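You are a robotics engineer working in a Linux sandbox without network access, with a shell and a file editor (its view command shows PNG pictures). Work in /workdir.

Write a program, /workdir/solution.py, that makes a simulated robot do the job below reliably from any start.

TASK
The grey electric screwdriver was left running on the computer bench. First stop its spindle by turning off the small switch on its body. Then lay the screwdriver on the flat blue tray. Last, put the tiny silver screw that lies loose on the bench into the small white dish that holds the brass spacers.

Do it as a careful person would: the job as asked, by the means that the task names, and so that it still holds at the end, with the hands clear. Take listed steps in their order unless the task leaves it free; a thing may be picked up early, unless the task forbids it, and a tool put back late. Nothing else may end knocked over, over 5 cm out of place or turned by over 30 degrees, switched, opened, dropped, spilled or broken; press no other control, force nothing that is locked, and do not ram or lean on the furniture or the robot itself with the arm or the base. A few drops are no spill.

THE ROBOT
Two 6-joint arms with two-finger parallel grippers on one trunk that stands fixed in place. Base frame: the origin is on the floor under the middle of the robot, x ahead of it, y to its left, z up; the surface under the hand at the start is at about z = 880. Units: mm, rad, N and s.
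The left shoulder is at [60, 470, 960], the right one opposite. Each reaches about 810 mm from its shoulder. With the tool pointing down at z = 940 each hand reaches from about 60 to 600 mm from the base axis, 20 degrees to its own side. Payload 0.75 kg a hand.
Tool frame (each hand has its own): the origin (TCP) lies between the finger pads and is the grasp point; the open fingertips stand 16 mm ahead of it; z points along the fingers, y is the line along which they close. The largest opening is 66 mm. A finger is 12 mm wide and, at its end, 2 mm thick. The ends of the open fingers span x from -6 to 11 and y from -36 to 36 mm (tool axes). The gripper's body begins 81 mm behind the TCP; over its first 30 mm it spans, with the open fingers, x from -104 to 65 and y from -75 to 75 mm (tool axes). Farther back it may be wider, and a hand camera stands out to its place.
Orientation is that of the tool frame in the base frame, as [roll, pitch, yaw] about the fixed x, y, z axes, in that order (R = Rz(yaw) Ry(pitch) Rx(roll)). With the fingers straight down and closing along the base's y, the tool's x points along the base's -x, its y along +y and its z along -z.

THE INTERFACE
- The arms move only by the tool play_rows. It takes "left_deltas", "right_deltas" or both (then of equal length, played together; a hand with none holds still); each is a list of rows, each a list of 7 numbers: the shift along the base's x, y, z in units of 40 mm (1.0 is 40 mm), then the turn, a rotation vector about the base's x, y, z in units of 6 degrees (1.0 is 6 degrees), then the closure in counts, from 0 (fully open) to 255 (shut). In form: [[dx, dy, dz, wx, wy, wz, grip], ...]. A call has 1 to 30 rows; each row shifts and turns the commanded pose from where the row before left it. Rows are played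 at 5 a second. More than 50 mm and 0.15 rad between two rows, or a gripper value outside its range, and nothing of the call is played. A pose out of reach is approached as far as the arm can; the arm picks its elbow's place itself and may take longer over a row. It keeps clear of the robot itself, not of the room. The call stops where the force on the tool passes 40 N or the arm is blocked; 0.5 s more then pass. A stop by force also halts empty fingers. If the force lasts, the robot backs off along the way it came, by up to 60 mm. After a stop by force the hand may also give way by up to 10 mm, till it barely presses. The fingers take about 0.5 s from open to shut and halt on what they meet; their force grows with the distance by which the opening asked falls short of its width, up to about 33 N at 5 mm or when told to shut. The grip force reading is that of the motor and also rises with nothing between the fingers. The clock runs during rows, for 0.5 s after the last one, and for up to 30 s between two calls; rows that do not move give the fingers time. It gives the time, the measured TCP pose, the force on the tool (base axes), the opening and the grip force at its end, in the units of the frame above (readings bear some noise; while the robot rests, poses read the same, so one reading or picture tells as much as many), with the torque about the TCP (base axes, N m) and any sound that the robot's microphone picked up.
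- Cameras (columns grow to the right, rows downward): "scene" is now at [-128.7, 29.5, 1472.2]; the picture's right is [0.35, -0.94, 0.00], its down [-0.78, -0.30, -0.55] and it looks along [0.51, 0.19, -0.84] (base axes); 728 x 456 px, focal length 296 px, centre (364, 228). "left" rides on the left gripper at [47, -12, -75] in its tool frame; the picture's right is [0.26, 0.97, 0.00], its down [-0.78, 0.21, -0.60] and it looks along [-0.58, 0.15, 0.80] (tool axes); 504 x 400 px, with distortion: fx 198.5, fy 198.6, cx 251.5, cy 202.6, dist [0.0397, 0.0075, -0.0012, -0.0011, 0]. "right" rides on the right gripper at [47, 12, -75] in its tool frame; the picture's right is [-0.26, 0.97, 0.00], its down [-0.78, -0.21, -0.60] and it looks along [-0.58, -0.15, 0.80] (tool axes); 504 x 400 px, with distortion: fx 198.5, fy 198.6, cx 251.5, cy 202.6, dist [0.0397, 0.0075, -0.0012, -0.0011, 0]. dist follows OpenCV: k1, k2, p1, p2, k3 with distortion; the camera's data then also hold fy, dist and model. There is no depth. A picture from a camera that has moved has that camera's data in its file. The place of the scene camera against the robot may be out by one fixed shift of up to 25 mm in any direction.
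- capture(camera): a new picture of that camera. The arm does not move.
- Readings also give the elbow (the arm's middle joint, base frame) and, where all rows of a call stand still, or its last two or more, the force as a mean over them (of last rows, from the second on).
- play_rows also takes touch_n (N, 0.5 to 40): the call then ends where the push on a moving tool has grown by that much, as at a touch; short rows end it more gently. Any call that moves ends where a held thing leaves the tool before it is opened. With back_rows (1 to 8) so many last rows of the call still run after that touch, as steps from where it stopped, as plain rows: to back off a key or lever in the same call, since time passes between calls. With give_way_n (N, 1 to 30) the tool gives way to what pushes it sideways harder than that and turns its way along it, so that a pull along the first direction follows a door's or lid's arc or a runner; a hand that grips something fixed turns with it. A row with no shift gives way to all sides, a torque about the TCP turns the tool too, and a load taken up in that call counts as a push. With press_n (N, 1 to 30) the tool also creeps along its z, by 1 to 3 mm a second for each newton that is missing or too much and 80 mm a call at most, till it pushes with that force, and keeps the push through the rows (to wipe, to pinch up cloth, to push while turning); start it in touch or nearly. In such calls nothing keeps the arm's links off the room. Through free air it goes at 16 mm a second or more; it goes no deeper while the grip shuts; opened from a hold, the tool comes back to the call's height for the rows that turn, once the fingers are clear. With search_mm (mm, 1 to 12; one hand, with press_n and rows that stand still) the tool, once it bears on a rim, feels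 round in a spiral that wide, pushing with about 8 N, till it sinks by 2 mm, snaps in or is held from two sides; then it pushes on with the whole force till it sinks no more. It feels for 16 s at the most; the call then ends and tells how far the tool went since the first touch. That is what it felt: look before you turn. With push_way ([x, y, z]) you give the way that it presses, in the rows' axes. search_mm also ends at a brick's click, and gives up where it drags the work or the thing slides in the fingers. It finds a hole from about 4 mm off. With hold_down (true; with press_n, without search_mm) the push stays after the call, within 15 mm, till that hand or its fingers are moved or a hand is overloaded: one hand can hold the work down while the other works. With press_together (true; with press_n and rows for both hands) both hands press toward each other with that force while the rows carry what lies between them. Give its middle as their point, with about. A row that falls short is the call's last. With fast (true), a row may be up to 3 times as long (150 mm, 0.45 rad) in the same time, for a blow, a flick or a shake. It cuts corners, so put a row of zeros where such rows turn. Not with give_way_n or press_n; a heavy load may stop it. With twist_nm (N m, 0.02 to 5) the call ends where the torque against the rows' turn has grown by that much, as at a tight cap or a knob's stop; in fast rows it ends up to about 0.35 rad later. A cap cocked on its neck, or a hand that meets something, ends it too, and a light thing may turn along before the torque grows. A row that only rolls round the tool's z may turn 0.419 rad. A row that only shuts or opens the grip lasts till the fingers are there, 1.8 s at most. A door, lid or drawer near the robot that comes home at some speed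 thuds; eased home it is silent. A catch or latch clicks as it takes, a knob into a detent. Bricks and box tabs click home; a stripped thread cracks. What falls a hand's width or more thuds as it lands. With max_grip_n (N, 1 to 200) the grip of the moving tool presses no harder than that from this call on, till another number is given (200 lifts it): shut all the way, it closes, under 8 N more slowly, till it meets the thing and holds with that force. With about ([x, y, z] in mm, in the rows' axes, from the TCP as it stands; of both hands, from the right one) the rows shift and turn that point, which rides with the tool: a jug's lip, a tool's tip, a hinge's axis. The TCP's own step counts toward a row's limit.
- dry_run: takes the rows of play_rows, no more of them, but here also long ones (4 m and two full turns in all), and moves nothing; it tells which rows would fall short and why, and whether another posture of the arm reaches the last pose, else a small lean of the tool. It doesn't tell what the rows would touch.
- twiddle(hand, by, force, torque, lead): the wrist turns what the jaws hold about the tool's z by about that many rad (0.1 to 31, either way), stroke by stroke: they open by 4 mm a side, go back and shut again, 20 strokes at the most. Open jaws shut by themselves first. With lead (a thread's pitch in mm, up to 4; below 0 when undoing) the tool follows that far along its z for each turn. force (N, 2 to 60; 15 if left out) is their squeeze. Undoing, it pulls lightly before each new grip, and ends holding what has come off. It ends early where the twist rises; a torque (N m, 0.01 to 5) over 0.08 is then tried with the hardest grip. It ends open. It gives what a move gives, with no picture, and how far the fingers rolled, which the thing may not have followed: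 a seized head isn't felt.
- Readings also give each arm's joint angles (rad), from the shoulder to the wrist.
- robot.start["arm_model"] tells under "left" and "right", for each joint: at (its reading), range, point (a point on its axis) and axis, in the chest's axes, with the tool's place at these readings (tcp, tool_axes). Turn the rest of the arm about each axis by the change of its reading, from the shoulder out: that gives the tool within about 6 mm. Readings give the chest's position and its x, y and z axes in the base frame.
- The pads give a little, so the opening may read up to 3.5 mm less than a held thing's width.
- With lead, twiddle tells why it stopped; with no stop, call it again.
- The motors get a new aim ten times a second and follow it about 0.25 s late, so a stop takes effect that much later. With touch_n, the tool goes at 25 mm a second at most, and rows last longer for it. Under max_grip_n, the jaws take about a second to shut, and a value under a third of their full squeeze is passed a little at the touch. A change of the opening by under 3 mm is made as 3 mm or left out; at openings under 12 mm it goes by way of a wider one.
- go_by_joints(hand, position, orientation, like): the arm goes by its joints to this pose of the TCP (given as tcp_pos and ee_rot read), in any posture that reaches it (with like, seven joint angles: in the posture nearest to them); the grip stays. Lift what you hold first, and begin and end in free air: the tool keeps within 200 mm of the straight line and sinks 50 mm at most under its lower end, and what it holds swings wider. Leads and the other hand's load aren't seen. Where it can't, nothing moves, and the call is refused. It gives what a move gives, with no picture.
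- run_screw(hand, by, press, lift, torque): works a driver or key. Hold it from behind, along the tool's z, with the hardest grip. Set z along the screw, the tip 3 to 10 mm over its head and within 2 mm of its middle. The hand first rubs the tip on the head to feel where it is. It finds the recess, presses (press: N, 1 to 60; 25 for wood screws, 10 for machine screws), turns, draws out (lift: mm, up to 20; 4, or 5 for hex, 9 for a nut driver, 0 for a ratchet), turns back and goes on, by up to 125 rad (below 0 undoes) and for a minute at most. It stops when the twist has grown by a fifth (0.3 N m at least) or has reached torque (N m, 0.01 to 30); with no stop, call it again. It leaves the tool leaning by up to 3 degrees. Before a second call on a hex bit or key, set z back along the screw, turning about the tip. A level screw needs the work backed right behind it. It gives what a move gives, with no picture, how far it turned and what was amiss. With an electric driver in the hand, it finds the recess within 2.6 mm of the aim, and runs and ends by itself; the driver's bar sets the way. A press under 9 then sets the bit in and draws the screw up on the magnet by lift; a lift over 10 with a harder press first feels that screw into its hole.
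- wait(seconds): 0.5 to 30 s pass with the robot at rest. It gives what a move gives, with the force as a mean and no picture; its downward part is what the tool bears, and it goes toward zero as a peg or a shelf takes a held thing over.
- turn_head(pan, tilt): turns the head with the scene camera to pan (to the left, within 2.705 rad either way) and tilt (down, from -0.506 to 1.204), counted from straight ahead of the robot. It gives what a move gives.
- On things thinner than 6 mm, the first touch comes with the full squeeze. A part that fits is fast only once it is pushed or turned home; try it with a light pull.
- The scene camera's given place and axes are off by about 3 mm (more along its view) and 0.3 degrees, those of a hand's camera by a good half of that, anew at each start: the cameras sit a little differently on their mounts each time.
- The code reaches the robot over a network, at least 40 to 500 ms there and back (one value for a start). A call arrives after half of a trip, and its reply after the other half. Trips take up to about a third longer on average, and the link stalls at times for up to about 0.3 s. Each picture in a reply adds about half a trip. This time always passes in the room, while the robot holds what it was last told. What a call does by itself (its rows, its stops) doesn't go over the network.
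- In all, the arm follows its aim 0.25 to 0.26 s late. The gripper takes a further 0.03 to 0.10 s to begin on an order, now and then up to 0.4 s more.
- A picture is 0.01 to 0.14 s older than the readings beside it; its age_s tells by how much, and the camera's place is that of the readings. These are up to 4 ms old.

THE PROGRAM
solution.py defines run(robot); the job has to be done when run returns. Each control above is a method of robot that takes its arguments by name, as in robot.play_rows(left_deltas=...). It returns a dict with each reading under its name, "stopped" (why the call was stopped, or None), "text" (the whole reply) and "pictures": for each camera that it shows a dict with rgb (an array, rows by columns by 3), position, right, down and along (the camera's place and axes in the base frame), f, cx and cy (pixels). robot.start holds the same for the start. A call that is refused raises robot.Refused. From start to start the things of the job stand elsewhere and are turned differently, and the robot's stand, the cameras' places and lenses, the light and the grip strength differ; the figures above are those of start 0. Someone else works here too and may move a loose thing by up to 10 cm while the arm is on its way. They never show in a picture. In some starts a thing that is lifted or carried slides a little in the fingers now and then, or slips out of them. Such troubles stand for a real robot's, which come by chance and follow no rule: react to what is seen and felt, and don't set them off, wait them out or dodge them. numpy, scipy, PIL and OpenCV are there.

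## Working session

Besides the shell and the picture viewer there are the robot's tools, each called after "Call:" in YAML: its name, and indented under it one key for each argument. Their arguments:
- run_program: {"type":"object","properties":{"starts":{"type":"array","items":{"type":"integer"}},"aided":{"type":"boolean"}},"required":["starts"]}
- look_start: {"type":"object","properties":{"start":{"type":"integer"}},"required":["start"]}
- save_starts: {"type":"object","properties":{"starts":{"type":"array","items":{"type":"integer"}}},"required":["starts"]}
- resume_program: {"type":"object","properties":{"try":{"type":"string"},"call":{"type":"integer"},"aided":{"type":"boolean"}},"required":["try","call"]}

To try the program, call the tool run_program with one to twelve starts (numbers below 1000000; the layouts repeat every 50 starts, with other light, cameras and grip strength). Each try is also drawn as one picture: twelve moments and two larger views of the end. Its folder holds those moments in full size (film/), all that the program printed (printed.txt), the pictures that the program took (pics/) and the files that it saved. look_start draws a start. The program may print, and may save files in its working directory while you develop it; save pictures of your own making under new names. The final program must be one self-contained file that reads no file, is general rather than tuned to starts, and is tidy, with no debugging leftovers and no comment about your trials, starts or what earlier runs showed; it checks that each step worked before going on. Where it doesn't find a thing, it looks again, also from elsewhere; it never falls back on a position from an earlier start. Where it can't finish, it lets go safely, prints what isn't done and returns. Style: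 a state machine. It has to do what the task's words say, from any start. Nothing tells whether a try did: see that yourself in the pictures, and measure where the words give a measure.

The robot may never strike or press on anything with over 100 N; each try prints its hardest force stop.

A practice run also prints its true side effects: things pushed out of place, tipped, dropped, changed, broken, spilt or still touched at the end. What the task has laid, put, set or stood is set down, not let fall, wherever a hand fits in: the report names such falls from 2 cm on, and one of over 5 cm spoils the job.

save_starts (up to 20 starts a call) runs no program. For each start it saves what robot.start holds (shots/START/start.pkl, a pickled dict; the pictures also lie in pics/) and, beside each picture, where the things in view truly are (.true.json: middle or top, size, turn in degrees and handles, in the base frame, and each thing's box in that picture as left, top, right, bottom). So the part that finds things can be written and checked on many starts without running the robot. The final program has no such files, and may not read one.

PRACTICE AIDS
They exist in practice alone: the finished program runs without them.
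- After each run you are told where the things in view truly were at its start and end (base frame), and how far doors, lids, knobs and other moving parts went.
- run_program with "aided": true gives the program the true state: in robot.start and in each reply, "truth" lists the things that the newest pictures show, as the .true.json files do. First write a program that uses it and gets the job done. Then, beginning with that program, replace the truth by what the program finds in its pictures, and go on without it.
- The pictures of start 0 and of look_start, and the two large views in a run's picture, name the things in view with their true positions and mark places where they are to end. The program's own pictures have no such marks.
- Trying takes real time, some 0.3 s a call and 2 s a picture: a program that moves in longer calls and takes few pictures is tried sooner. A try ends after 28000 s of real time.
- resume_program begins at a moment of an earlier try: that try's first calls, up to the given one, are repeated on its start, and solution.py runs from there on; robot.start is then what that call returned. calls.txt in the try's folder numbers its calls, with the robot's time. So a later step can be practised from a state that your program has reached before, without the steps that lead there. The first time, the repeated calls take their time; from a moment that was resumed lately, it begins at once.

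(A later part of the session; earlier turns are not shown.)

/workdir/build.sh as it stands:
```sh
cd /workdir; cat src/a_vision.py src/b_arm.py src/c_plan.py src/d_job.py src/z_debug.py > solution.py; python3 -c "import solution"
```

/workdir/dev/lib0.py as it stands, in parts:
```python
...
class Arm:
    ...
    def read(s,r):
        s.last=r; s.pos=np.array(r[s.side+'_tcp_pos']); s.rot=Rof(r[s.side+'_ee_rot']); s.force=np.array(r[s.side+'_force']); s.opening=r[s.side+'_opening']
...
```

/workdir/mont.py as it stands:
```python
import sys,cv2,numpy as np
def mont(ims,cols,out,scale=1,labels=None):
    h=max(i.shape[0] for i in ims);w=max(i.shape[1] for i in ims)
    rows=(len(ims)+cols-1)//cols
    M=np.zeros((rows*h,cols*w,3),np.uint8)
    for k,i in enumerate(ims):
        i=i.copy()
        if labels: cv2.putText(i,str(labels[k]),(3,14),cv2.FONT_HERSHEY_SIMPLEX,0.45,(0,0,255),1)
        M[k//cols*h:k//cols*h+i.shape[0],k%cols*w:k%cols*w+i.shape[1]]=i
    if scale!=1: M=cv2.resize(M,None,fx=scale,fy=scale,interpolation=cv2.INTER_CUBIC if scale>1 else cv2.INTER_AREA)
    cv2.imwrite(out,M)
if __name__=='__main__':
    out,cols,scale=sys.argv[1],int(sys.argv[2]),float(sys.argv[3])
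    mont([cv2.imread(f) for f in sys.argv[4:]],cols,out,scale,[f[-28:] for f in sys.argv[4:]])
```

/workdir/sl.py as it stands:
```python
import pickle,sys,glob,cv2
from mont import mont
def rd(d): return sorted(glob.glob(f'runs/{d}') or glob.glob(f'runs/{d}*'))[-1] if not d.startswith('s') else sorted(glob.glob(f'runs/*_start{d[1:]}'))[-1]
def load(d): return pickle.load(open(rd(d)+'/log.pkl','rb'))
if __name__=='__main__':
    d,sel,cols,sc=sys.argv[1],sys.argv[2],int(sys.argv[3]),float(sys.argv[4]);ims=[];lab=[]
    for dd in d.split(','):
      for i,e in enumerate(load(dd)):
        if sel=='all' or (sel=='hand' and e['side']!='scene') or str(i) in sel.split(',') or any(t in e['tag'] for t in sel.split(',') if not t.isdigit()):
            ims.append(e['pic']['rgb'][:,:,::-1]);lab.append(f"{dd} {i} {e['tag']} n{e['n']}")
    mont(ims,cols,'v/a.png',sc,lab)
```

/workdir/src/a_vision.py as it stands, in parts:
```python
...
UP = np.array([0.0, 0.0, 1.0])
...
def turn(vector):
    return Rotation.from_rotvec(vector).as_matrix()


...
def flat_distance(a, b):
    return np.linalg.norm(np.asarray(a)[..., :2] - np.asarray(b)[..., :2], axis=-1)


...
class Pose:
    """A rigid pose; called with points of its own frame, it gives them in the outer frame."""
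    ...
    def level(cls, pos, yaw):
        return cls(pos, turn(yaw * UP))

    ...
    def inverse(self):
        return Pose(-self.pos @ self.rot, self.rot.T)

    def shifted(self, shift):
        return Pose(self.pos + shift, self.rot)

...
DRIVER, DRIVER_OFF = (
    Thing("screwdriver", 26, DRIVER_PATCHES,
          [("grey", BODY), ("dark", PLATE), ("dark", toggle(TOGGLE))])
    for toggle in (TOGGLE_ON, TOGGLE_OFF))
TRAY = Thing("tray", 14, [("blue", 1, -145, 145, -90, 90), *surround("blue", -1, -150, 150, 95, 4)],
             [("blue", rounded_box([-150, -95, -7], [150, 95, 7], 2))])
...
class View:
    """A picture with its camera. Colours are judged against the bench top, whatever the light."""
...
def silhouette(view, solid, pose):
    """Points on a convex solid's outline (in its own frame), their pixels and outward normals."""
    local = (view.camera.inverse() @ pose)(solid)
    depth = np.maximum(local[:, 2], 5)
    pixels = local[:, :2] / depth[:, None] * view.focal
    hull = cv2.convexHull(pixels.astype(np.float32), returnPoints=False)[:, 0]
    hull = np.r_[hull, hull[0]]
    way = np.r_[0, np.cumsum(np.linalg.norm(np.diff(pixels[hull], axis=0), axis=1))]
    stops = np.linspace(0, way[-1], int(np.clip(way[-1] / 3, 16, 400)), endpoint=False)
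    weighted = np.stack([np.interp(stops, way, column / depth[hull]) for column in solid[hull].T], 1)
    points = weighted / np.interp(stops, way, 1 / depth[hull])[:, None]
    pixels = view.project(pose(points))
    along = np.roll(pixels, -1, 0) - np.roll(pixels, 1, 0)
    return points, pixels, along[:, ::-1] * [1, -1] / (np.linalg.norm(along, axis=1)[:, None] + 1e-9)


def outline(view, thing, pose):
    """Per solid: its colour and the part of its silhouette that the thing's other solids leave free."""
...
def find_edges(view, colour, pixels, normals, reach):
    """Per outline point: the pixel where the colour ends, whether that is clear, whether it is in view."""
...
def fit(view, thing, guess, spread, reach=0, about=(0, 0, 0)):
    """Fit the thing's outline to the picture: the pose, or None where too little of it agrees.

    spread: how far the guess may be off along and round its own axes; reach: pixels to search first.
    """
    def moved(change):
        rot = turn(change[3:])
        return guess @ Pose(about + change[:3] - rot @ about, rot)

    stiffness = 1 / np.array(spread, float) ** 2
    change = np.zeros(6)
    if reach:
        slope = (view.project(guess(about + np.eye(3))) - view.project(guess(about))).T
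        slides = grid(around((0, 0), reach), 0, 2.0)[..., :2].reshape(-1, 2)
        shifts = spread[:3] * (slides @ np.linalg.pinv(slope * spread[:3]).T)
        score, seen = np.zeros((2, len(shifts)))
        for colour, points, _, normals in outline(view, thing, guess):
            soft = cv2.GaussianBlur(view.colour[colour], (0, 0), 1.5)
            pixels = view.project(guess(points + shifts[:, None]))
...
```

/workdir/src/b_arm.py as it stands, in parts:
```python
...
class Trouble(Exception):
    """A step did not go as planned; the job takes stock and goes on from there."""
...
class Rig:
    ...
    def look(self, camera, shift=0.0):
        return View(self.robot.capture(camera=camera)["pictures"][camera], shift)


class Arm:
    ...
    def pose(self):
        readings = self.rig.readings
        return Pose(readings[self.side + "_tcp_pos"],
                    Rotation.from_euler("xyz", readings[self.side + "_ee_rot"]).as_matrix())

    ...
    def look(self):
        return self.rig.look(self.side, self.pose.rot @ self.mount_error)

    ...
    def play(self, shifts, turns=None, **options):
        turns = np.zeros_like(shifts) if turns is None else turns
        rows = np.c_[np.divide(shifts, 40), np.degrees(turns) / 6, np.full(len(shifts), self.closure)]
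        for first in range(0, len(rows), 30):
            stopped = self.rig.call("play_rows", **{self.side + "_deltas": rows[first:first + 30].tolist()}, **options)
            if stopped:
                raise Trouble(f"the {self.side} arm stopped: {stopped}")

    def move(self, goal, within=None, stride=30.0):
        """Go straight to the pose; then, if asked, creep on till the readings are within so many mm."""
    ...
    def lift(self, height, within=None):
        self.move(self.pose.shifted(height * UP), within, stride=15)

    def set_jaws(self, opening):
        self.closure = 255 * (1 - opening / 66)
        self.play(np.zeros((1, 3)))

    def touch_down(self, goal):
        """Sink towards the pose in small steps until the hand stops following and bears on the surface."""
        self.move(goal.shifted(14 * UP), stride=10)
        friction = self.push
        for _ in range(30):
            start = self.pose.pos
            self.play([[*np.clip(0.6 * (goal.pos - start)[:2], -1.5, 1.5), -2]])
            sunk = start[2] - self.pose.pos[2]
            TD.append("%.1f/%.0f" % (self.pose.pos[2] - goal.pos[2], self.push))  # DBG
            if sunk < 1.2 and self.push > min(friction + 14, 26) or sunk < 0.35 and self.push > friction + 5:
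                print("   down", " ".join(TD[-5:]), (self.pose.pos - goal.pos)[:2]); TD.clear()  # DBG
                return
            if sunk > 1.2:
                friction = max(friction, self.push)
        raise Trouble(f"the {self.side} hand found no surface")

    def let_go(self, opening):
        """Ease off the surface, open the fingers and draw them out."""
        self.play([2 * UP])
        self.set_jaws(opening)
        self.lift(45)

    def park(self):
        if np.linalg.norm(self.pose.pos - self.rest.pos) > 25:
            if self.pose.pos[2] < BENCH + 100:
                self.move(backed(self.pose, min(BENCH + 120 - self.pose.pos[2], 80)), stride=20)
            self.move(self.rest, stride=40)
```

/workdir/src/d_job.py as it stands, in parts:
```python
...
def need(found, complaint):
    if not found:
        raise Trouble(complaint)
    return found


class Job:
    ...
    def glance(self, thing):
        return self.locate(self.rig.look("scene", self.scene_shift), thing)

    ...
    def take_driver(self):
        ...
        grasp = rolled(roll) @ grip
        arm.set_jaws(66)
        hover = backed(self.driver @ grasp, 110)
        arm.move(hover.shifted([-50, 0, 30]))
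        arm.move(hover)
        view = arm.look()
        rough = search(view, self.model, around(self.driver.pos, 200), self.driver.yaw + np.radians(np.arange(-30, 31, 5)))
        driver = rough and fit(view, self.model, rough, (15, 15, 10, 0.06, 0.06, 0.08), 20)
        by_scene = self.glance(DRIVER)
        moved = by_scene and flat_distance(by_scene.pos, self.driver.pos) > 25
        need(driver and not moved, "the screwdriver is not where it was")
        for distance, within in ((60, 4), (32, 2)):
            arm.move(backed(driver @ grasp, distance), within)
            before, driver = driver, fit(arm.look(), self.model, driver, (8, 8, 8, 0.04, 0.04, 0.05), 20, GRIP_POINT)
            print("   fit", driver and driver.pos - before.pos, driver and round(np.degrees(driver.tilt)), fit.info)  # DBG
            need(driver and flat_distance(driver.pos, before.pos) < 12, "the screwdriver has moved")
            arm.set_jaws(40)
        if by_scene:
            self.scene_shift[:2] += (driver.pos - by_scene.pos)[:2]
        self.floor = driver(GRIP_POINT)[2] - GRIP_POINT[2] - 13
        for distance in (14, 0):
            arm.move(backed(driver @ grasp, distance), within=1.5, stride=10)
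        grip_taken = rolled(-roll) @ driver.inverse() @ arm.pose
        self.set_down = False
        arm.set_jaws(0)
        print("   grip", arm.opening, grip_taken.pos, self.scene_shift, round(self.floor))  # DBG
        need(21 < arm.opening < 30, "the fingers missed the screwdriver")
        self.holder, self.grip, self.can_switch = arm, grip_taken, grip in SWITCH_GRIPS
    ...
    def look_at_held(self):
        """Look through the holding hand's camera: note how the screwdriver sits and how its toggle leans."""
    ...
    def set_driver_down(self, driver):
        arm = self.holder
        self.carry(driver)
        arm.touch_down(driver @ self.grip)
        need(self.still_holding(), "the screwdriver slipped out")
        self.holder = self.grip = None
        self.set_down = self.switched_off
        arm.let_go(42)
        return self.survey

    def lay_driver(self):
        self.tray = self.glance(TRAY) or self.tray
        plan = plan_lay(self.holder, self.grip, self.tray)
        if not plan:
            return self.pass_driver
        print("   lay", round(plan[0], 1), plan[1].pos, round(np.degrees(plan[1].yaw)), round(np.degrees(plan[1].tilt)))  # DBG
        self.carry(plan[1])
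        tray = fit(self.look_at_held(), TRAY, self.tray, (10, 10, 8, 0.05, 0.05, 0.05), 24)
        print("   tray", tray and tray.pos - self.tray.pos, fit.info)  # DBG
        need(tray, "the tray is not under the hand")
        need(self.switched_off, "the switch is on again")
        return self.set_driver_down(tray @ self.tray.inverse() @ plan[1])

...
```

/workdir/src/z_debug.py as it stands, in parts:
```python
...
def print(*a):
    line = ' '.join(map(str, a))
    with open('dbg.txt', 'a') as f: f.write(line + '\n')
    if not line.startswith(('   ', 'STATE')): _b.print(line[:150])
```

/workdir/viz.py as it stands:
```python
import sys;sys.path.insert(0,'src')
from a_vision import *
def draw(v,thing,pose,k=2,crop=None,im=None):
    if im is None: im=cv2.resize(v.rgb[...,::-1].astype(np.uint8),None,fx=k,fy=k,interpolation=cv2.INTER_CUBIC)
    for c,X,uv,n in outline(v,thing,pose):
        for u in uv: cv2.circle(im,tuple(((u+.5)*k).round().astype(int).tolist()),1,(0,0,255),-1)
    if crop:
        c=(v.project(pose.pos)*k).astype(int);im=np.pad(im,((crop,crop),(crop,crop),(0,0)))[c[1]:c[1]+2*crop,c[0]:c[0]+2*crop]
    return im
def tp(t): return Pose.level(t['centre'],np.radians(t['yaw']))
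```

Call:
run_program:
  starts: [0,2,4,6,10,25]

```text
start 0: the program ran to its end; ended at 162 s after 150 calls; force stops 0; side effects: none; picture: runs/014_start0/film.png
truly, at the start (base frame, mm): electric screwdriver middle [394.0, 202.0, 893.0], turned -91.0 degrees; repair tray middle [390.0, -27.0, 887.0], turned 8.0 degrees; hex screw middle [237.0, 354.0, 884.0], turned 92.0 degrees; parts dish middle [320.0, 200.0, 887.0], turned 80.0 degrees; brass board spacer middle [331.0, 229.0, 887.0], turned 156.0 degrees; patch cable middle [330.0, 480.0, 883.0]; brass board spacer middle [307.0, 213.0, 887.0], turned 133.0 degrees; laptop service hatch middle [390.0, -342.0, 912.0], turned to -0.0 degrees (shut 0.0, open 110.0); laptop base middle [398.0, -380.0, 895.0], turned -90.0 degrees; brass board spacer middle [332.0, 191.0, 887.0], turned 110.0 degrees; brass board spacer middle [309.0, 173.0, 887.0], turned 87.0 degrees; network plug middle [477.0, 420.0, 886.0], turned -90.0 degrees; cable lug middle [550.0, 370.0, 887.0], turned 90.0 degrees; network plug middle [477.0, 540.0, 886.0], turned -90.0 degrees; crimping press lever middle [621.0, 230.0, 1087.0], turned to -0.0 degrees (shut 0.0, open 50.0); audio lead middle [318.0, -764.0, 883.0]
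truly, at the end (base frame, mm): electric screwdriver switch middle [428.0, -7.0, 916.0], turned to -28.0 degrees (shut -28.0, open 28.0); electric screwdriver middle [366.0, -1.0, 897.0], turned 171.0 degrees; repair tray middle [391.0, -22.0, 887.0], turned 8.0 degrees; hex screw middle [308.0, 195.0, 887.0], turned 49.0 degrees; parts dish middle [317.0, 200.0, 887.0], turned 80.0 degrees; laptop service hatch middle [390.0, -342.0, 912.0], turned to -0.0 degrees (shut 0.0, open 110.0); laptop base middle [398.0, -380.0, 895.0], turned -90.0 degrees; patch cable middle [330.0, 480.0, 883.0]; network plug middle [477.0, 420.0, 886.0], turned -90.0 degrees; brass board spacer middle [329.0, 230.0, 887.0], turned 156.0 degrees; brass board spacer middle [304.0, 213.0, 887.0], turned 133.0 degrees; network plug middle [477.0, 540.0, 886.0], turned -90.0 degrees; brass board spacer middle [329.0, 192.0, 887.0], turned 110.0 degrees; brass board spacer middle [306.0, 173.0, 887.0], turned 87.0 degrees; cable lug middle [550.0, 370.0, 887.0], turned 90.0 degrees; crimping press lever middle [621.0, 230.0, 1087.0], turned to -0.0 degrees (shut 0.0, open 50.0)
truly, parts that move: laptop service hatch turns from 0 (shut) to 110 (open) degrees: -0 at the start, -0 to -0 on the way, -0 at the end; crimping press lever turns from 0 (shut) to 50 (open) degrees: -0 at the start, -0 to -0 on the way, -0 at the end; cable tester power switch turns from -28 (shut) to 28 (open) degrees: -28 at the start, -28 to -28 on the way, -28 at the end; electric screwdriver switch turns from -28 (shut) to 28 (open) degrees: 28 at the start, -28 to 28 on the way, -28 at the end
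pick left 0.0 (-0.0, array([ 0.3, -0. ])) 0.0
Done: the screwdriver is off and on the tray, the screw is in the dish.
calls 150 pics 28 clock 161.2

start 2: the program ran to its end; ended at 163 s after 154 calls; force stops 0; side effects: none; picture: runs/014_start2/film.png
truly, at the start (base frame, mm): electric screwdriver switch middle [432.0, 101.0, 912.0], turned to 28.0 degrees (shut -28.0, open 28.0); electric screwdriver middle [439.0, 163.0, 893.0], turned 86.0 degrees; repair tray middle [314.0, -121.0, 887.0], turned 7.0 degrees; hex screw middle [279.0, 326.0, 884.0], turned -70.0 degrees; parts dish middle [287.0, 96.0, 887.0], turned -39.0 degrees; patch cable middle [330.0, 430.0, 883.0]; laptop service hatch middle [390.0, -392.0, 912.0], turned to -0.0 degrees (shut 0.0, open 110.0); laptop base middle [398.0, -430.0, 895.0], turned -90.0 degrees; network plug middle [477.0, 370.0, 886.0], turned -90.0 degrees; brass board spacer middle [305.0, 101.0, 887.0], turned 14.0 degrees; cable lug middle [550.0, 320.0, 887.0], turned 90.0 degrees; network plug middle [477.0, 490.0, 886.0], turned -90.0 degrees; crimping press lever middle [621.0, 180.0, 1087.0], turned to -0.0 degrees (shut 0.0, open 50.0); brass board spacer middle [307.0, 71.0, 887.0], turned 37.0 degrees; cable tester power switch middle [634.0, 387.0, 923.0], turned to -28.0 degrees (shut -28.0, open 28.0); crimping press middle [618.0, 180.0, 945.0], turned -90.0 degrees
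truly, at the end (base frame, mm): electric screwdriver switch middle [345.0, -71.0, 916.0], turned to -28.0 degrees (shut -28.0, open 28.0); electric screwdriver middle [283.0, -82.0, 897.0], turned -174.0 degrees; repair tray middle [313.0, -114.0, 887.0], turned 7.0 degrees; hex screw middle [284.0, 117.0, 888.0], turned -140.0 degrees; parts dish middle [287.0, 99.0, 887.0], turned -40.0 degrees; laptop service hatch middle [390.0, -392.0, 912.0], turned to -0.0 degrees (shut 0.0, open 110.0); laptop base middle [398.0, -430.0, 895.0], turned -90.0 degrees; patch cable middle [330.0, 430.0, 883.0]; network plug middle [477.0, 370.0, 886.0], turned -90.0 degrees; network plug middle [477.0, 490.0, 886.0], turned -90.0 degrees; hard disk middle [300.0, 730.0, 965.0], turned -90.0 degrees; hard disk middle [375.0, 730.0, 965.0], turned -90.0 degrees; cable lug middle [550.0, 320.0, 887.0], turned 90.0 degrees; brass board spacer middle [268.0, 122.0, 887.0], turned -32.0 degrees; disk rack middle [338.0, 730.0, 911.0], turned -90.0 degrees; brass board spacer middle [304.0, 104.0, 887.0], turned 13.0 degrees
truly, parts that move: electric screwdriver switch turns from -28 (shut) to 28 (open) degrees: 28 at the start, -28 to 28 on the way, -28 at the end; laptop service hatch turns from 0 (shut) to 110 (open) degrees: -0 at the start, -0 to -0 on the way, -0 at the end; crimping press lever turns from 0 (shut) to 50 (open) degrees: -0 at the start, -0 to -0 on the way, -0 at the end; cable tester power switch turns from -28 (shut) to 28 (open) degrees: -28 at the start, -28 to -28 on the way, -28 at the end
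pick left 0.0 (-0.0, array([ 0.3, -0. ])) 0.0
Done: the screwdriver is off and on the tray, the screw is in the dish.
calls 154 pics 28 clock 162.5

start 4: the program ran to its end; ended at 217 s after 244 calls; force stops 0; side effects: none; picture: runs/014_start4/film.png
truly, at the start (base frame, mm): electric screwdriver switch middle [487.0, 120.0, 912.0], turned to 28.0 degrees (shut -28.0, open 28.0); electric screwdriver middle [490.0, 182.0, 893.0], turned 90.0 degrees; repair tray middle [429.0, -119.0, 887.0], turned 11.0 degrees; hex screw middle [316.0, 264.0, 884.0], turned -50.0 degrees; parts dish middle [397.0, 114.0, 887.0], turned 36.0 degrees; brass board spacer middle [370.0, 102.0, 887.0], turned 43.0 degrees; brass board spacer middle [396.0, 132.0, 887.0], turned 89.0 degrees; brass board spacer middle [426.0, 127.0, 887.0], turned 112.0 degrees; patch cable middle [380.0, 430.0, 883.0]; crimping press lever middle [671.0, 180.0, 1087.0], turned to -0.0 degrees (shut 0.0, open 50.0); network plug middle [527.0, 370.0, 886.0], turned -90.0 degrees; cable lug middle [600.0, 320.0, 887.0], turned 90.0 degrees; laptop service hatch middle [440.0, -392.0, 912.0], turned to -0.0 degrees (shut 0.0, open 110.0); air duster switch middle [714.0, -105.0, 1055.0], turned to -28.0 degrees (shut -28.0, open 28.0); network plug middle [527.0, 490.0, 886.0], turned -90.0 degrees; crimping press middle [668.0, 180.0, 945.0], turned -90.0 degrees
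truly, at the end (base frame, mm): electric screwdriver switch middle [368.0, -149.0, 916.0], turned to -28.0 degrees (shut -28.0, open 28.0); electric screwdriver middle [424.0, -122.0, 897.0], turned 23.0 degrees; repair tray middle [426.0, -127.0, 887.0], turned 10.0 degrees; hex screw middle [316.0, 264.0, 884.0], turned -50.0 degrees; parts dish middle [397.0, 114.0, 887.0], turned 36.0 degrees; laptop service hatch middle [440.0, -392.0, 912.0], turned to -0.0 degrees (shut 0.0, open 110.0); patch cable middle [380.0, 430.0, 883.0]; laptop base middle [448.0, -430.0, 895.0], turned -90.0 degrees; network plug middle [527.0, 370.0, 886.0], turned -90.0 degrees; hard disk middle [350.0, 730.0, 965.0], turned -90.0 degrees; network plug middle [527.0, 490.0, 886.0], turned -90.0 degrees; hard disk middle [425.0, 730.0, 965.0], turned -90.0 degrees; brass board spacer middle [396.0, 132.0, 887.0], turned 89.0 degrees; disk rack middle [388.0, 730.0, 911.0], turned -90.0 degrees; brass board spacer middle [426.0, 127.0, 887.0], turned 112.0 degrees; cable lug middle [600.0, 320.0, 887.0], turned 90.0 degrees
truly, parts that move: electric screwdriver switch turns from -28 (shut) to 28 (open) degrees: 28 at the start, -28 to 28 on the way, -28 at the end; crimping press lever turns from 0 (shut) to 50 (open) degrees: -0 at the start, -0 to -0 on the way, -0 at the end; laptop service hatch turns from 0 (shut) to 110 (open) degrees: -0 at the start, -0 to -0 on the way, -0 at the end; air duster switch turns from -28 (shut) to 28 (open) degrees: -28 at the start, -28 to -28 on the way, -28 at the end; cable tester power switch turns from -28 (shut) to 28 (open) degrees: -28 at the start, -28 to -28 on the way, -28 at the end
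pick left 0.0 (-0.0, array([ 0.3, -0. ])) 0.0
pick right 2.1 (-0.0, array([-0.4, -0. ])) 0.0
Trouble: the tray is not under the hand
Trouble: the tray is not under the hand
Trouble: the tray is not under the hand
Trouble: the tray is not under the hand
Trouble: the tray is not under the hand
Trouble: the tray is not under the hand
Trouble: the tray is not under the hand
Trouble: the tray is not under the hand
Trouble: the tray is not under the hand
Trouble: the tray is not under the hand
Trouble: the tray is not under the hand
Trouble: the tray is not under the hand
Trouble: the tray is not under the hand
Trouble: the tray is not under the hand
Trouble: the tray is not under the hand
Trouble: the tray is not under the hand
Trouble: the tray is not under the hand
Trouble: the tray is not under the hand
Trouble: the tray is not under the hand
Trouble: the tray is not under the hand
Trouble: the tray is not under the hand
Not done: laying it on the tray, putting the screw into the dish
calls 244 pics 81 clock 216.6

start 6: the program ran to its end; ended at 515 s after 312 calls; force stops 0; side effects: none; picture: runs/014_start6/film.png
truly, at the start (base frame, mm): electric screwdriver middle [424.0, 99.0, 893.0], turned 91.0 degrees; repair tray middle [401.0, -178.0, 887.0], turned -178.0 degrees; hex screw middle [217.0, 167.0, 884.0], turned 94.0 degrees; parts dish middle [330.0, 126.0, 887.0], turned 77.0 degrees; brass board spacer middle [317.0, 139.0, 887.0], turned 130.0 degrees; brass board spacer middle [317.0, 99.0, 887.0], turned 84.0 degrees; brass board spacer middle [341.0, 117.0, 887.0], turned 107.0 degrees; brass board spacer middle [343.0, 155.0, 887.0], turned 153.0 degrees; crimping press lever middle [621.0, 130.0, 1087.0], turned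 to -0.0 degrees (shut 0.0, open 50.0); patch cable middle [330.0, 380.0, 883.0]; network plug middle [477.0, 320.0, 886.0], turned -90.0 degrees; cable lug middle [550.0, 270.0, 887.0], turned 90.0 degrees; air duster switch middle [664.0, -155.0, 1055.0], turned to -28.0 degrees (shut -28.0, open 28.0); air duster middle [668.0, -205.0, 964.0], turned -90.0 degrees; crimping press middle [618.0, 130.0, 945.0], turned -90.0 degrees; laptop service hatch middle [390.0, -442.0, 912.0], turned to -0.0 degrees (shut 0.0, open 110.0)
truly, at the end (base frame, mm): electric screwdriver switch middle [379.0, -17.0, 912.0], turned to -28.0 degrees (shut -28.0, open 28.0); electric screwdriver middle [317.0, -9.0, 893.0], turned 169.0 degrees; repair tray middle [401.0, -178.0, 887.0], turned -178.0 degrees; hex screw middle [217.0, 167.0, 884.0], turned 94.0 degrees; parts dish middle [330.0, 126.0, 887.0], turned 77.0 degrees; laptop service hatch middle [390.0, -442.0, 912.0], turned to -0.0 degrees (shut 0.0, open 110.0); patch cable middle [330.0, 380.0, 883.0]; laptop base middle [398.0, -480.0, 895.0], turned -90.0 degrees; hard disk middle [300.0, 680.0, 965.0], turned -90.0 degrees; hard disk middle [375.0, 680.0, 965.0], turned -90.0 degrees; network plug middle [477.0, 440.0, 886.0], turned -90.0 degrees; network plug middle [477.0, 320.0, 886.0], turned -90.0 degrees; disk rack middle [338.0, 680.0, 911.0], turned -90.0 degrees; brass board spacer middle [343.0, 155.0, 887.0], turned 153.0 degrees; brass board spacer middle [317.0, 139.0, 887.0], turned 130.0 degrees; cable lug middle [550.0, 270.0, 887.0], turned 90.0 degrees
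truly, parts that move: crimping press lever turns from 0 (shut) to 50 (open) degrees: -0 at the start, -0 to -0 on the way, -0 at the end; air duster switch turns from -28 (shut) to 28 (open) degrees: -28 at the start, -28 to -28 on the way, -28 at the end; laptop service hatch turns from 0 (shut) to 110 (open) degrees: -0 at the start, -0 to -0 on the way, -0 at the end; disk copier power switch turns from -28 (shut) to 28 (open) degrees: -28 at the start, -28 to -28 on the way, -28 at the end; cable tester power switch turns from -28 (shut) to 28 (open) degrees: -28 at the start, -28 to -28 on the way, -28 at the end; electric screwdriver switch turns from -28 (shut) to 28 (open) degrees: 28 at the start, -28 to 28 on the way, -28 at the end
pick left 0.0 (-0.0, array([ 0.3, -0. ])) 0.0
Trouble: the left arm stopped: stopped in row 1 (left hand): the held thing left the tool; the commanded pose is now the measured one
pick left 0.5 (-0.0, array([ 0.3, -0. ])) 0.0
pick right 0.2 (-0.0, array([ 0.2, -0. ])) 0.0
Trouble: the screwdriver is not where it was
pick right 0.2 (-0.0, array([ 0.2, -0. ])) 0.0
Trouble: the screwdriver is not where it was
pick right 0.2 (-0.0, array([ 0.2, -0. ])) 0.0
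Trouble: the screwdriver is not where it was
pick right 0.2 (-0.0, array([ 0.2, -0. ])) 0.0
Trouble: the screwdriver is not where it was
pick right 0.2 (-0.0, array([ 0.2, -0. ])) 0.0
Trouble: the screwdriver is not where it was
pick right 0.2 (-0.0, array([ 0.2, -0. ])) 0.0
Trouble: the screwdriver is not where it was
pick right 0.2 (-0.0, array([ 0.2, -0. ])) 0.0
Trouble: the screwdriver is not where it was
pick right 0.2 (-0.0, array([ 0.2, -0. ])) 0.0
Trouble: the screwdriver is not where it was
pick right 0.2 (-0.0, array([ 0.2, -0. ])) 0.0
Trouble: the screwdriver is not where it was
pick right 0.2 (-0.0, array([ 0.2, -0. ])) 0.0
Trouble: the screwdriver is not where it was
pick right 0.2 (-0.0, array([ 0.2, -0. ])) 0.0
Trouble: the screwdriver is not where it was
pick right 0.2 (-0.0, array([ 0.2, -0. ])) 0.0
Trouble: the screwdriver is not where it was
pick right 0.2 (-0.0, array([ 0.2, -0. ])) 0.0
Trouble: the screwdriver is not where it was
pick right 0.2 (-0.0, array([ 0.2, -0. ])) 0.0
Trouble: the screwdriver is not where it was
pick right 0.2 (-0.0, array([ 0.2, -0. ])) 0.0
Trouble: the screwdriver is not where it was
pick right 0.2 (-0.0, array([ 0.2, -0. ])) 0.0
Trouble: the screwdriver is not where it was
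pick right 0.2 (-0.0, array([ 0.2, -0. ])) 0.0
Trouble: the screwdriver is not where it was
pick right 0.2 (-0.0, array([ 0.2, -0. ])) 0.0
Trouble: the screwdriver is not where it was
pick right 0.2 (-0.0, array([ 0.2, -0. ])) 0.0
Trouble: the screwdriver is not where it was
pick right 0.2 (-0.0, array([ 0.2, -0. ])) 0.0
Trouble: the screwdriver is not where it was
Not done: laying it on the tray, putting the screw into the dish
calls 312 pics 78 clock 514.5

start 10: the program ran to its end; ended at 143 s after 147 calls; force stops 0; side effects: none; picture: runs/014_start10/film.png
truly, at the start (base frame, mm): electric screwdriver middle [415.0, 169.0, 893.0], turned 126.0 degrees; repair tray middle [447.0, -69.0, 887.0], turned 158.0 degrees; hex screw middle [310.0, 259.0, 884.0], turned 27.0 degrees; parts dish middle [276.0, 166.0, 887.0], turned 171.0 degrees; laptop service hatch middle [390.0, -392.0, 912.0], turned to -0.0 degrees (shut 0.0, open 110.0); brass board spacer middle [284.0, 178.0, 887.0], turned -159.0 degrees; brass board spacer middle [246.0, 177.0, 887.0], turned -113.0 degrees; brass board spacer middle [304.0, 155.0, 887.0], turned 178.0 degrees; brass board spacer middle [264.0, 152.0, 887.0], turned -136.0 degrees; laptop base middle [398.0, -430.0, 895.0], turned -90.0 degrees; crimping press lever middle [621.0, 180.0, 1087.0], turned to -0.0 degrees (shut 0.0, open 50.0); patch cable middle [330.0, 430.0, 883.0]; network plug middle [477.0, 370.0, 886.0], turned -90.0 degrees; cable lug middle [550.0, 320.0, 887.0], turned 90.0 degrees; network plug middle [477.0, 490.0, 886.0], turned -90.0 degrees; crimping press middle [618.0, 180.0, 945.0], turned -90.0 degrees
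truly, at the end (base frame, mm): electric screwdriver switch middle [486.0, -20.0, 916.0], turned to -28.0 degrees (shut -28.0, open 28.0); electric screwdriver middle [423.0, -15.0, 897.0], turned 172.0 degrees; repair tray middle [446.0, -61.0, 887.0], turned 158.0 degrees; hex screw middle [285.0, 150.0, 888.0], turned 59.0 degrees; parts dish middle [274.0, 165.0, 887.0], turned 171.0 degrees; laptop service hatch middle [390.0, -392.0, 912.0], turned to -0.0 degrees (shut 0.0, open 110.0); patch cable middle [330.0, 430.0, 883.0]; laptop base middle [398.0, -430.0, 895.0], turned -90.0 degrees; network plug middle [477.0, 370.0, 886.0], turned -90.0 degrees; network plug middle [477.0, 490.0, 886.0], turned -90.0 degrees; brass board spacer middle [283.0, 177.0, 887.0], turned -159.0 degrees; brass board spacer middle [245.0, 176.0, 887.0], turned -113.0 degrees; hard disk middle [300.0, 730.0, 965.0], turned -90.0 degrees; brass board spacer middle [302.0, 155.0, 887.0], turned 178.0 degrees; brass board spacer middle [262.0, 152.0, 887.0], turned -136.0 degrees; hard disk middle [375.0, 730.0, 965.0], turned -90.0 degrees
truly, parts that move: laptop service hatch turns from 0 (shut) to 110 (open) degrees: -0 at the start, -0 to -0 on the way, -0 at the end; crimping press lever turns from 0 (shut) to 50 (open) degrees: -0 at the start, -0 to -0 on the way, -0 at the end; cable tester power switch turns from -28 (shut) to 28 (open) degrees: -28 at the start, -28 to -28 on the way, -28 at the end; electric screwdriver switch turns from -28 (shut) to 28 (open) degrees: 28 at the start, -28 to 28 on the way, -28 at the end; air duster switch turns from -28 (shut) to 28 (open) degrees: -28 at the start, -28 to -28 on the way, -28 at the end
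pick left 1.4 (-0.0, array([ 0.3, -0. ])) 0.0
Done: the screwdriver is off and on the tray, the screw is in the dish.
calls 147 pics 28 clock 143.0

start 25: the program ran to its end; ended at 228 s after 242 calls; force stops 2, the hardest at 52 N; side effects: none; picture: runs/014_start25/film.png
truly, at the start (base frame, mm): electric screwdriver switch middle [392.0, 165.0, 912.0], turned to 28.0 degrees (shut -28.0, open 28.0); electric screwdriver middle [406.0, 226.0, 893.0], turned 80.0 degrees; repair tray middle [385.0, -75.0, 887.0], turned 6.0 degrees; hex screw middle [366.0, 370.0, 884.0], turned -12.0 degrees; parts dish middle [245.0, 116.0, 887.0], turned -33.0 degrees; laptop service hatch middle [390.0, -342.0, 912.0], turned to -0.0 degrees (shut 0.0, open 110.0); laptop base middle [398.0, -380.0, 895.0], turned -90.0 degrees; patch cable middle [330.0, 480.0, 883.0]; brass board spacer middle [262.0, 123.0, 887.0], turned 20.0 degrees; brass board spacer middle [268.0, 94.0, 887.0], turned 43.0 degrees; network plug middle [477.0, 420.0, 886.0], turned -90.0 degrees; crimping press lever middle [621.0, 230.0, 1087.0], turned to -0.0 degrees (shut 0.0, open 50.0); cable lug middle [550.0, 370.0, 887.0], turned 90.0 degrees; audio lead middle [318.0, -764.0, 883.0]; network plug middle [477.0, 540.0, 886.0], turned -90.0 degrees
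truly, at the end (base frame, mm): electric screwdriver switch middle [420.0, -51.0, 916.0], turned to -28.0 degrees (shut -28.0, open 28.0); electric screwdriver middle [358.0, -43.0, 897.0], turned 170.0 degrees; repair tray middle [385.0, -68.0, 887.0], turned 6.0 degrees; hex screw middle [240.0, 125.0, 888.0], turned 29.0 degrees; parts dish middle [242.0, 118.0, 887.0], turned -34.0 degrees; laptop service hatch middle [390.0, -342.0, 912.0], turned to -0.0 degrees (shut 0.0, open 110.0); patch cable middle [330.0, 480.0, 883.0]; laptop base middle [398.0, -380.0, 895.0], turned -90.0 degrees; network plug middle [477.0, 420.0, 886.0], turned -90.0 degrees; network plug middle [477.0, 540.0, 886.0], turned -90.0 degrees; cable lug middle [550.0, 370.0, 887.0], turned 90.0 degrees; crimping press lever middle [621.0, 230.0, 1087.0], turned to -0.0 degrees (shut 0.0, open 50.0); brass board spacer middle [222.0, 139.0, 887.0], turned -26.0 degrees; brass board spacer middle [260.0, 125.0, 887.0], turned 20.0 degrees; brass board spacer middle [230.0, 111.0, 887.0], turned -4.0 degrees; hard disk middle [300.0, 780.0, 965.0], turned -90.0 degrees
truly, parts that move: electric screwdriver switch turns from -28 (shut) to 28 (open) degrees: 28 at the start, -28 to 28 on the way, -28 at the end; laptop service hatch turns from 0 (shut) to 110 (open) degrees: -0 at the start, -0 to -0 on the way, -0 at the end; crimping press lever turns from 0 (shut) to 50 (open) degrees: -0 at the start, -0 to -0 on the way, -0 at the end; cable tester power switch turns from -28 (shut) to 28 (open) degrees: -28 at the start, -28 to -28 on the way, -28 at the end; air duster switch turns from -28 (shut) to 28 (open) degrees: -28 at the start, -28 to -28 on the way, -28 at the end
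pick left 0.0 (-0.0, array([ 0.3, -0. ])) 0.0
Trouble: the left arm stopped: stopped in row 1 (left hand): the force on the tool passed its limit at 48 N (the readings are from after the stop); th
Trouble: the left arm stopped: stopped in row 1 (left hand): the force on the tool passed its limit at 52 N (the readings are from after the stop); th
Done: the screwdriver is off and on the tray, the screw is in the dish.
calls 242 pics 41 clock 227.8
```

```bash
cd /workdir && cat runs/014_start25/dbg.txt | cut -c1-200; echo; sed -n 1,32p runs/014_start4/dbg.txt | cut -c1-200; python3 - <<'EOF'
import sys;sys.path.insert(0,'/workdir')
from sl import load
from mont import mont
ims=[];lab=[]
L=load('014_start4');ims+=[e['pic']['rgb'][:,:,::-1] for e in L if e['tag'].startswith('look_at_held/lay')][:1]
L=load('014_start6');R=[e for e in L if e['side']=='right' and 'take_driver' in e['tag']];ims+=[R[0]['pic']['rgb'][:,:,::-1]]
S=[e for e in L if e['side']=='scene'];ims+=[S[-1]['pic']['rgb'][:400,112:616,::-1]]
mont(ims,3,'v/a.png')
EOF
```

```text
STATE survey 0.0
STATE take_driver 3.5
pick left 0.0 (-0.0, array([ 0.3, -0. ])) 0.0
   fit [3.  0.3 1.5] 2 (152, 171, 194)
   fit [ 0.8  0.8 -0.1] 3 (174, 211, 231)
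   grip 25.5 [-21.1   1.    7.1] [-0.5 12.1  0. ] 879
STATE go_on_with_driver 31.7
   held [2.4 1.1 2.5] [-0.  -0.2 -0.2] (158, 245, 308) lean 0.46
STATE show_switch 31.7
   show 0.3 [388.  196.  938.3] 65
   held [-0.2  0.2  0.8] [-0.   0.9  0.1] (200, 257, 314) lean 0.42
STATE flip_switch 38.8
   air (106, 135, 146) (array([-0.1, -1.6,  1.3]), array([-3.6, -2.3,  1. ]))
   air (105, 134, 145) (array([-0.1,  0.3,  0.9]), array([-0.5, -0.2, -0.2]))
   air (123, 149, 162) (array([-0.8, -0.2,  0.8]), array([-0.7, -0.7, -0.2]))
   heard click call 72
   sweep 1,-1/1 4,-2/2 6,-2/3 7,1/5 8,1/5 8,1/4 9,1/6 9,1/5 9,1/6 20,1/5 25.5
   held [-1.  -0.4 -0. ] [ 0.  -3.1  0.9] (159, 236, 314) lean -0.29
STATE go_on_with_driver 67.3
   held [-0.1  0.   0.5] [-0.   0.2  0.2] (218, 260, 315) lean -0.42
STATE lay_driver 67.3
   lay 3.7 [361.4 -42.3 897. ] 171 17
   held [-0.6 -0.7  1.6] [-0.   0.4 -0.1] (214, 253, 321) lean -0.58
   tray [1.6 4.1 0.9] (111, 128, 400)
   down 4.9/5 4.9/6 4.9/6 4.8/7 4.8/8 [ 0.6 -0. ]
STATE survey 97.0
STATE seek_screw 106.3
   lookout [335. 240.] 0.64 [359.8 374.5]
STATE take_screw 113.1
   see 0.7 [ 2.4 -4.1] 2
   see 0.55 [0.5 1.1] -1
   gap 0.0 [4. 0. 0.] 24
   see 0.66 [ 1.8 -0.1] 3
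   down 5.7/6 4.0/8 2.2/7 1.7/15 1.4/21 [0.6 1.1]
   stopped stopped in row 1 (left hand): the force on the tool passed its limit at 48 N (the readings are from after the stop); the commanded pose is now the measured one call 136
Trouble: the left arm stopped: stopped in row 1 (left hand): the force on the tool passed its limit at 48 N (the readings are from after the stop); the commanded pose is now the measured one
STATE recover 129.4
STATE survey 131.7
STATE seek_screw 137.7
   lookout [335. 420.] 0.78 [356.5 366.5]
STATE take_screw 142.3
   see 0.74 [2.3 3.4] 0
   see 0.72 [1.2 0.9] 1
   gap 0.0 [4. 0. 0.] 24
   see 0.71 [1.3 0.6] 4
   down 4.5/7 2.0/7 0.2/10 0.1/15 0.2/22 [0.7 0.1]
   stopped stopped in row 1 (left hand): the force on the tool passed its limit at 52 N (the readings are from after the stop); the commanded pose is now the measured one call 166
Trouble: the left arm stopped: stopped in row 1 (left hand): the force on the tool passed its limit at 52 N (the readings are from after the stop); the commanded pose is now the measured one
STATE recover 158.8
STATE survey 160.5
STATE seek_screw 166.3
   lookout [335. 420.] 0.79 [354.2 364.7]
STATE take_screw 170.9
   see 0.74 [2.6 3.3] 2
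   see 0.75 [1. 1.] 2
   gap 0.0 [4. 0. 0.] 24
   see 0.63 [0.8 0.9] -2
   down 6.1/6 3.8/8 1.9/6 0.2/8 0.1/15 [-0.7 -0.5]
   pinch 6.4 881.0
STATE place_screw 190.8
   dish [-3.9  6.9  4.8] (114, 131, 258)
   drop -6.4 [10. -8. -3.]
   down 3.2/7 2.0/7 -0.4/6 -0.9/11 -1.1/15 [ 0.7 -1.3]
STATE check_dish 218.4
   dish [-8.2  8.7  5.2] (110, 114, 223)
   steel 98.25
STATE survey 222.9
Done: the screwdriver is off and on the tray, the screw is in the dish.
calls 242 pics 41 clock 227.8

STATE survey 0.0
STATE take_driver 6.0
pick left 0.0 (-0.0, array([ 0.3, -0. ])) 0.0
   fit [1.2 2.6 0.5] 4 (119, 132, 197)
   fit [0.9 1.2 0. ] 5 (136, 166, 238)
   grip 25.5 [-19.9   0.6   6.6] [ 11.4 -14.1   0. ] 882
STATE go_on_with_driver 31.9
   held [1.4 2.1 1. ] [-0.  -0.3 -0.3] (143, 229, 312) lean 0.43
STATE show_switch 31.9
   show 1.7 [340.  228.  939.3] 65
   held [0.7 0.2 0.6] [-0.   1.5  0.4] (224, 252, 319) lean 0.37
STATE flip_switch 42.4
   air (101, 116, 165) (array([ -1. , -10.3, -14.9]), array([-4. , -2.1,  0.6]))
   air (107, 131, 139) (array([1.6, 0.2, 0.1]), array([-1.6,  0.8, -1.2]))
   air (124, 144, 163) (array([ 1.5, -1. ,  2.1]), array([-0.4, -0.4, -0.2]))
   heard click call 60
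   sweep 1,0/1 4,-2/2 6,-4/2 6,-5/3 6,-5/2 6,-5/3 6,-5/4 15,-2/4 25.3
   held [-0.  -0.6  0.3] [-0.   0.1  0.1] (180, 235, 317) lean -0.37
STATE go_on_with_driver 71.7
   held [-0.1 -0.1 -0. ] [-0.  -0.2 -0.1] (223, 248, 314) lean -0.46
STATE lay_driver 71.7
STATE pass_driver 71.7
   pass 3.0 [276. 108. 893.] 90
   down 5.4/8 3.9/8 2.9/8 2.5/14 2.5/16 [ 0.5 -0.5]
STATE survey 92.5
STATE take_driver 99.5
pick right 2.1 (-0.0, array([-0.4, -0. ])) 0.0
   fit [-1.   1.9  1.2] 3 (163, 171, 204)
   fit [0.8 1.  0.8] 3 (190, 208, 259)
   grip 25.3 [-19.8   0.9   6.2] [  9.5 -21.7   0. ] 876
STATE go_on_with_driver 121.8
   held [ 1.3 -0.2  2.4] [ 0.1  0.1 -0.1] (211, 239, 385) lean -0.77
```

View /workdir/v/a.png

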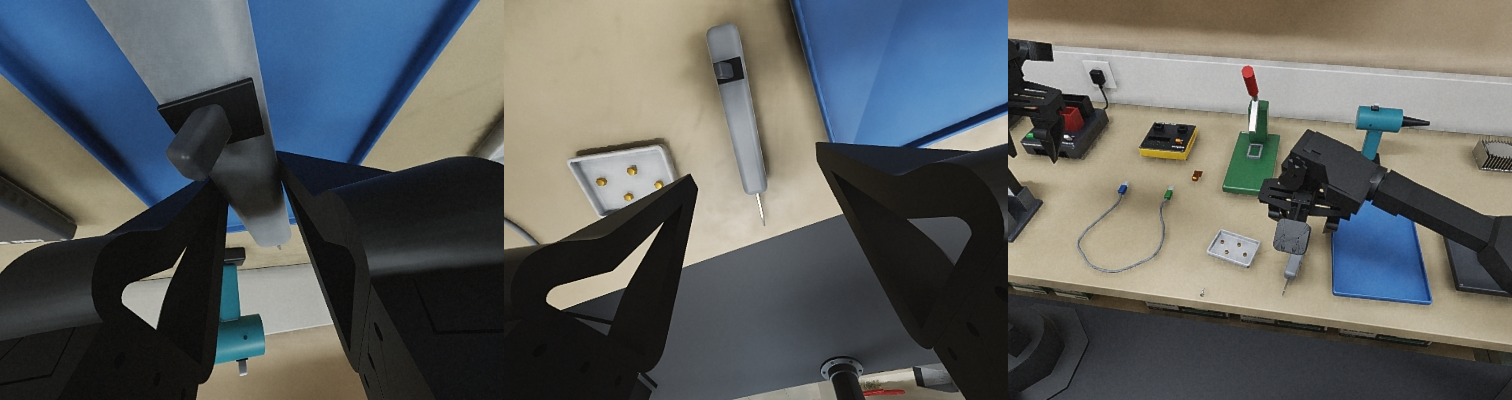

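```bash
cd /workdir && grep -n "tray\b" runs/014_start4/dbg.txt | head -4; cat > t_tray.py <<'EOF'
from viz import *
from sl import load
from mont import mont
np.set_printoptions(precision=1,suppress=True,linewidth=200,legacy='1.25')
C={'014_start4':(429,-119,11),'014_start0':(390,-27,8),'014_start2':(314,-121,7),'014_start10':(447,-69,158),'014_start25':(385,-75,6)}
ims=[]
for d,c in C.items():
    e=[e for e in load(d) if e['tag'].startswith('look_at_held/lay')][0]
    v=View(e['pic']);g=Pose.level([c[0],c[1],887],np.radians(c[2]));o=d
    rng=np.random.default_rng(0)
    for k in range(5):
        f=fit(v,TRAY,g.shifted([*rng.normal(0,12,2),0]),(15,15,6,.05,.05,.05),50);o+=' %s%s'%(fit.last.pos-g.pos,fit.info[:2])
    print(o)
    im=v.rgb[...,::-1].astype(np.uint8).copy()
    for c,X,uv,n in outline(v,TRAY,fit.last):
        ed,cl,iv=find_edges(v,c,uv,n,3)
        for u,q,a,b in zip(uv,ed,cl,iv):
            cv2.circle(im,tuple(u.astype(int).tolist()),1,(255,0,0) if not b else (0,200,0) if a and np.linalg.norm(u-q)<1.2 else (0,0,255),-1)
    ims.append((im,cv2.cvtColor((v.colour['blue']*255).astype(np.uint8),cv2.COLOR_GRAY2BGR)))
mont([i[k] for k in (0,1) for i in ims[:3]],3,'v/a.png',.9)
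EOF
python3 t_tray.py
```

```text
36:   tray None (218, 237, 386)
37:Trouble: the tray is not under the hand
44:   tray None (216, 237, 386)
45:Trouble: the tray is not under the handTraceback (most recent call last):
  File "/workdir/t_tray.py", line 12, in <module>
    f=fit(v,TRAY,g.shifted([*rng.normal(0,12,2),0]),(15,15,6,.05,.05,.05),50);o+=' %s%s'%(fit.last.pos-g.pos,fit.info[:2])
                                                                                          ^^^^^^^^
AttributeError: 'function' object has no attribute 'last'
```

View /workdir/v/a.png

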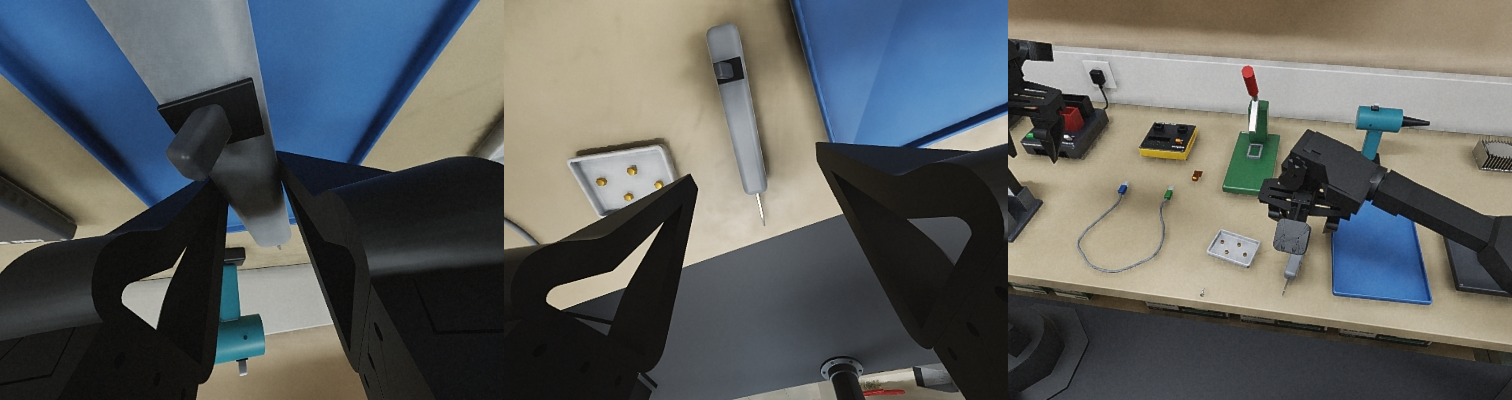

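```bash
cd /workdir && python3 - <<'EOF'
p='src/a_vision.py';s=open(p).read()
s=s.replace('''    local = (view.camera.inverse() @ pose)(solid)
    depth = np.maximum(local[:, 2], 5)
''','''    local = (view.camera.inverse() @ pose)(solid)
    towards = (local / np.linalg.norm(local, axis=1)[:, None]).mean(0)
    local = local @ turn(np.cross(UP, towards / np.linalg.norm(towards)))
    depth = np.maximum(local[:, 2], 5)
''')
s=s.replace("    stiffness = 1 / np.array(spread, float) ** 2\n","    fit.info = None  # DBG\n    stiffness = 1 / np.array(spread, float) ** 2\n")
open(p,'w').write(s)

p='src/b_arm.py';s=open(p).read()
a=s.index('    def touch_down');b=s.index('    def park')
s=s[:a]+'''    def touch_down(self, goal):
        """Sink towards the pose in small steps until the hand stops following, then ease off to a bare touch."""
        self.move(goal.shifted(14 * UP), stride=10)
        friction = self.push
        for _ in range(30):
            start = self.pose.pos
            self.play([[*np.clip(0.6 * (goal.pos - start)[:2], -1.5, 1.5), -2]])
            sunk = start[2] - self.pose.pos[2]
            TD.append("%.1f/%.0f" % (self.pose.pos[2] - goal.pos[2], self.push))  # DBG
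            if sunk > 1.2:
                friction = max(friction, self.push)
            elif self.push > min(friction + (5 if sunk < 0.35 else 14), 26):
                break
        else:
            raise Trouble(f"the {self.side} hand found no surface")
        for _ in range(6):
            if self.push > friction:
                self.play([1.5 * UP])
        print("   down", " ".join(TD[-5:]), self.pose.pos - goal.pos, self.push); TD.clear()  # DBG

    def let_go(self, opening):
        self.set_jaws(opening)
        self.lift(45)

'''+s[b:]
open(p,'w').write(s)

p='src/d_job.py';s=open(p).read()
s=s.replace('''        by_scene = self.glance(DRIVER)
        moved = by_scene and flat_distance(by_scene.pos, self.driver.pos) > 25
        need(driver and not moved, "the screwdriver is not where it was")
''','''        need(driver and flat_distance(driver.pos, self.driver.pos) < 50, "the screwdriver is not where it was")
        unmoved = fit(self.rig.look("scene", self.scene_shift), self.model, self.driver, (1, 1, 1, 0.01, 0.01, 0.01))
        print("   unmoved", bool(unmoved), fit.info)  # DBG
''')
s=s.replace('''        if by_scene:
            self.scene_shift[:2] += (driver.pos - by_scene.pos)[:2]
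''','''        if unmoved:
            self.scene_shift[:2] += (driver.pos - self.driver.pos)[:2]
''')
s=s.replace('''        tray = fit(self.look_at_held(), TRAY, self.tray, (10, 10, 8, 0.05, 0.05, 0.05), 24)
        print("   tray", tray and tray.pos - self.tray.pos, fit.info)  # DBG
        need(tray, "the tray is not under the hand")
''','''        tray = fit(self.look_at_held(), TRAY, self.tray, (15, 15, 6, 0.05, 0.05, 0.05), 50)
        print("   tray", tray and tray.pos - self.tray.pos, fit.info)  # DBG
        tray = tray or fit(self.rig.look("scene", self.scene_shift), TRAY, self.tray, (3, 3, 3, 1e-3, 1e-3, 0.02))
        need(tray, "the tray is not under the hand")
''')
s=s.replace("arm.let_go(42)","arm.let_go(38)")
open(p,'w').write(s)
EOF
python3 t_tray.py
```

```text
014_start4 [ 3.6 -8.2 -1.3](73, 85) [ 4.4 -8.3 -1.4](72, 84) [ 2.8 -8.  -1.3](72, 85) [ 5.4 -8.3 -1.4](69, 84) [ 2.  -8.5 -1.2](71, 83)
014_start0 [-7.7 -6.2  1. ](132, 140) [-7.6 -6.2  1. ](132, 140) [-7.8 -6.2  0.9](132, 139) [-7.5 -6.2  1. ](132, 140) [-7.8 -6.2  0.9](132, 139)
014_start2 [-6.2  3.2 -2.3](128, 159) [-6.1  3.2 -2.3](128, 158) [-6.4  3.2 -2.4](128, 159) [-5.9  3.2 -2.2](128, 158) [-6.5  3.2 -2.4](128, 159)
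014_start10 [-2.1 -5.5  2.9](112, 144) [-2.  -5.5  2.9](112, 144) [-2.2 -5.4  2.9](112, 144) [-2.  -5.6  3. ](112, 144) [ -7.5 -11.   -0.9](69, 126)
014_start25 [-1.4  9.6  1.8](137, 168) [-1.3  9.6  1.8](137, 168) [-1.5  9.6  1.8](137, 168) [-1.2  9.6  1.9](137, 168) [-1.6  9.6  1.8](137, 168)
```

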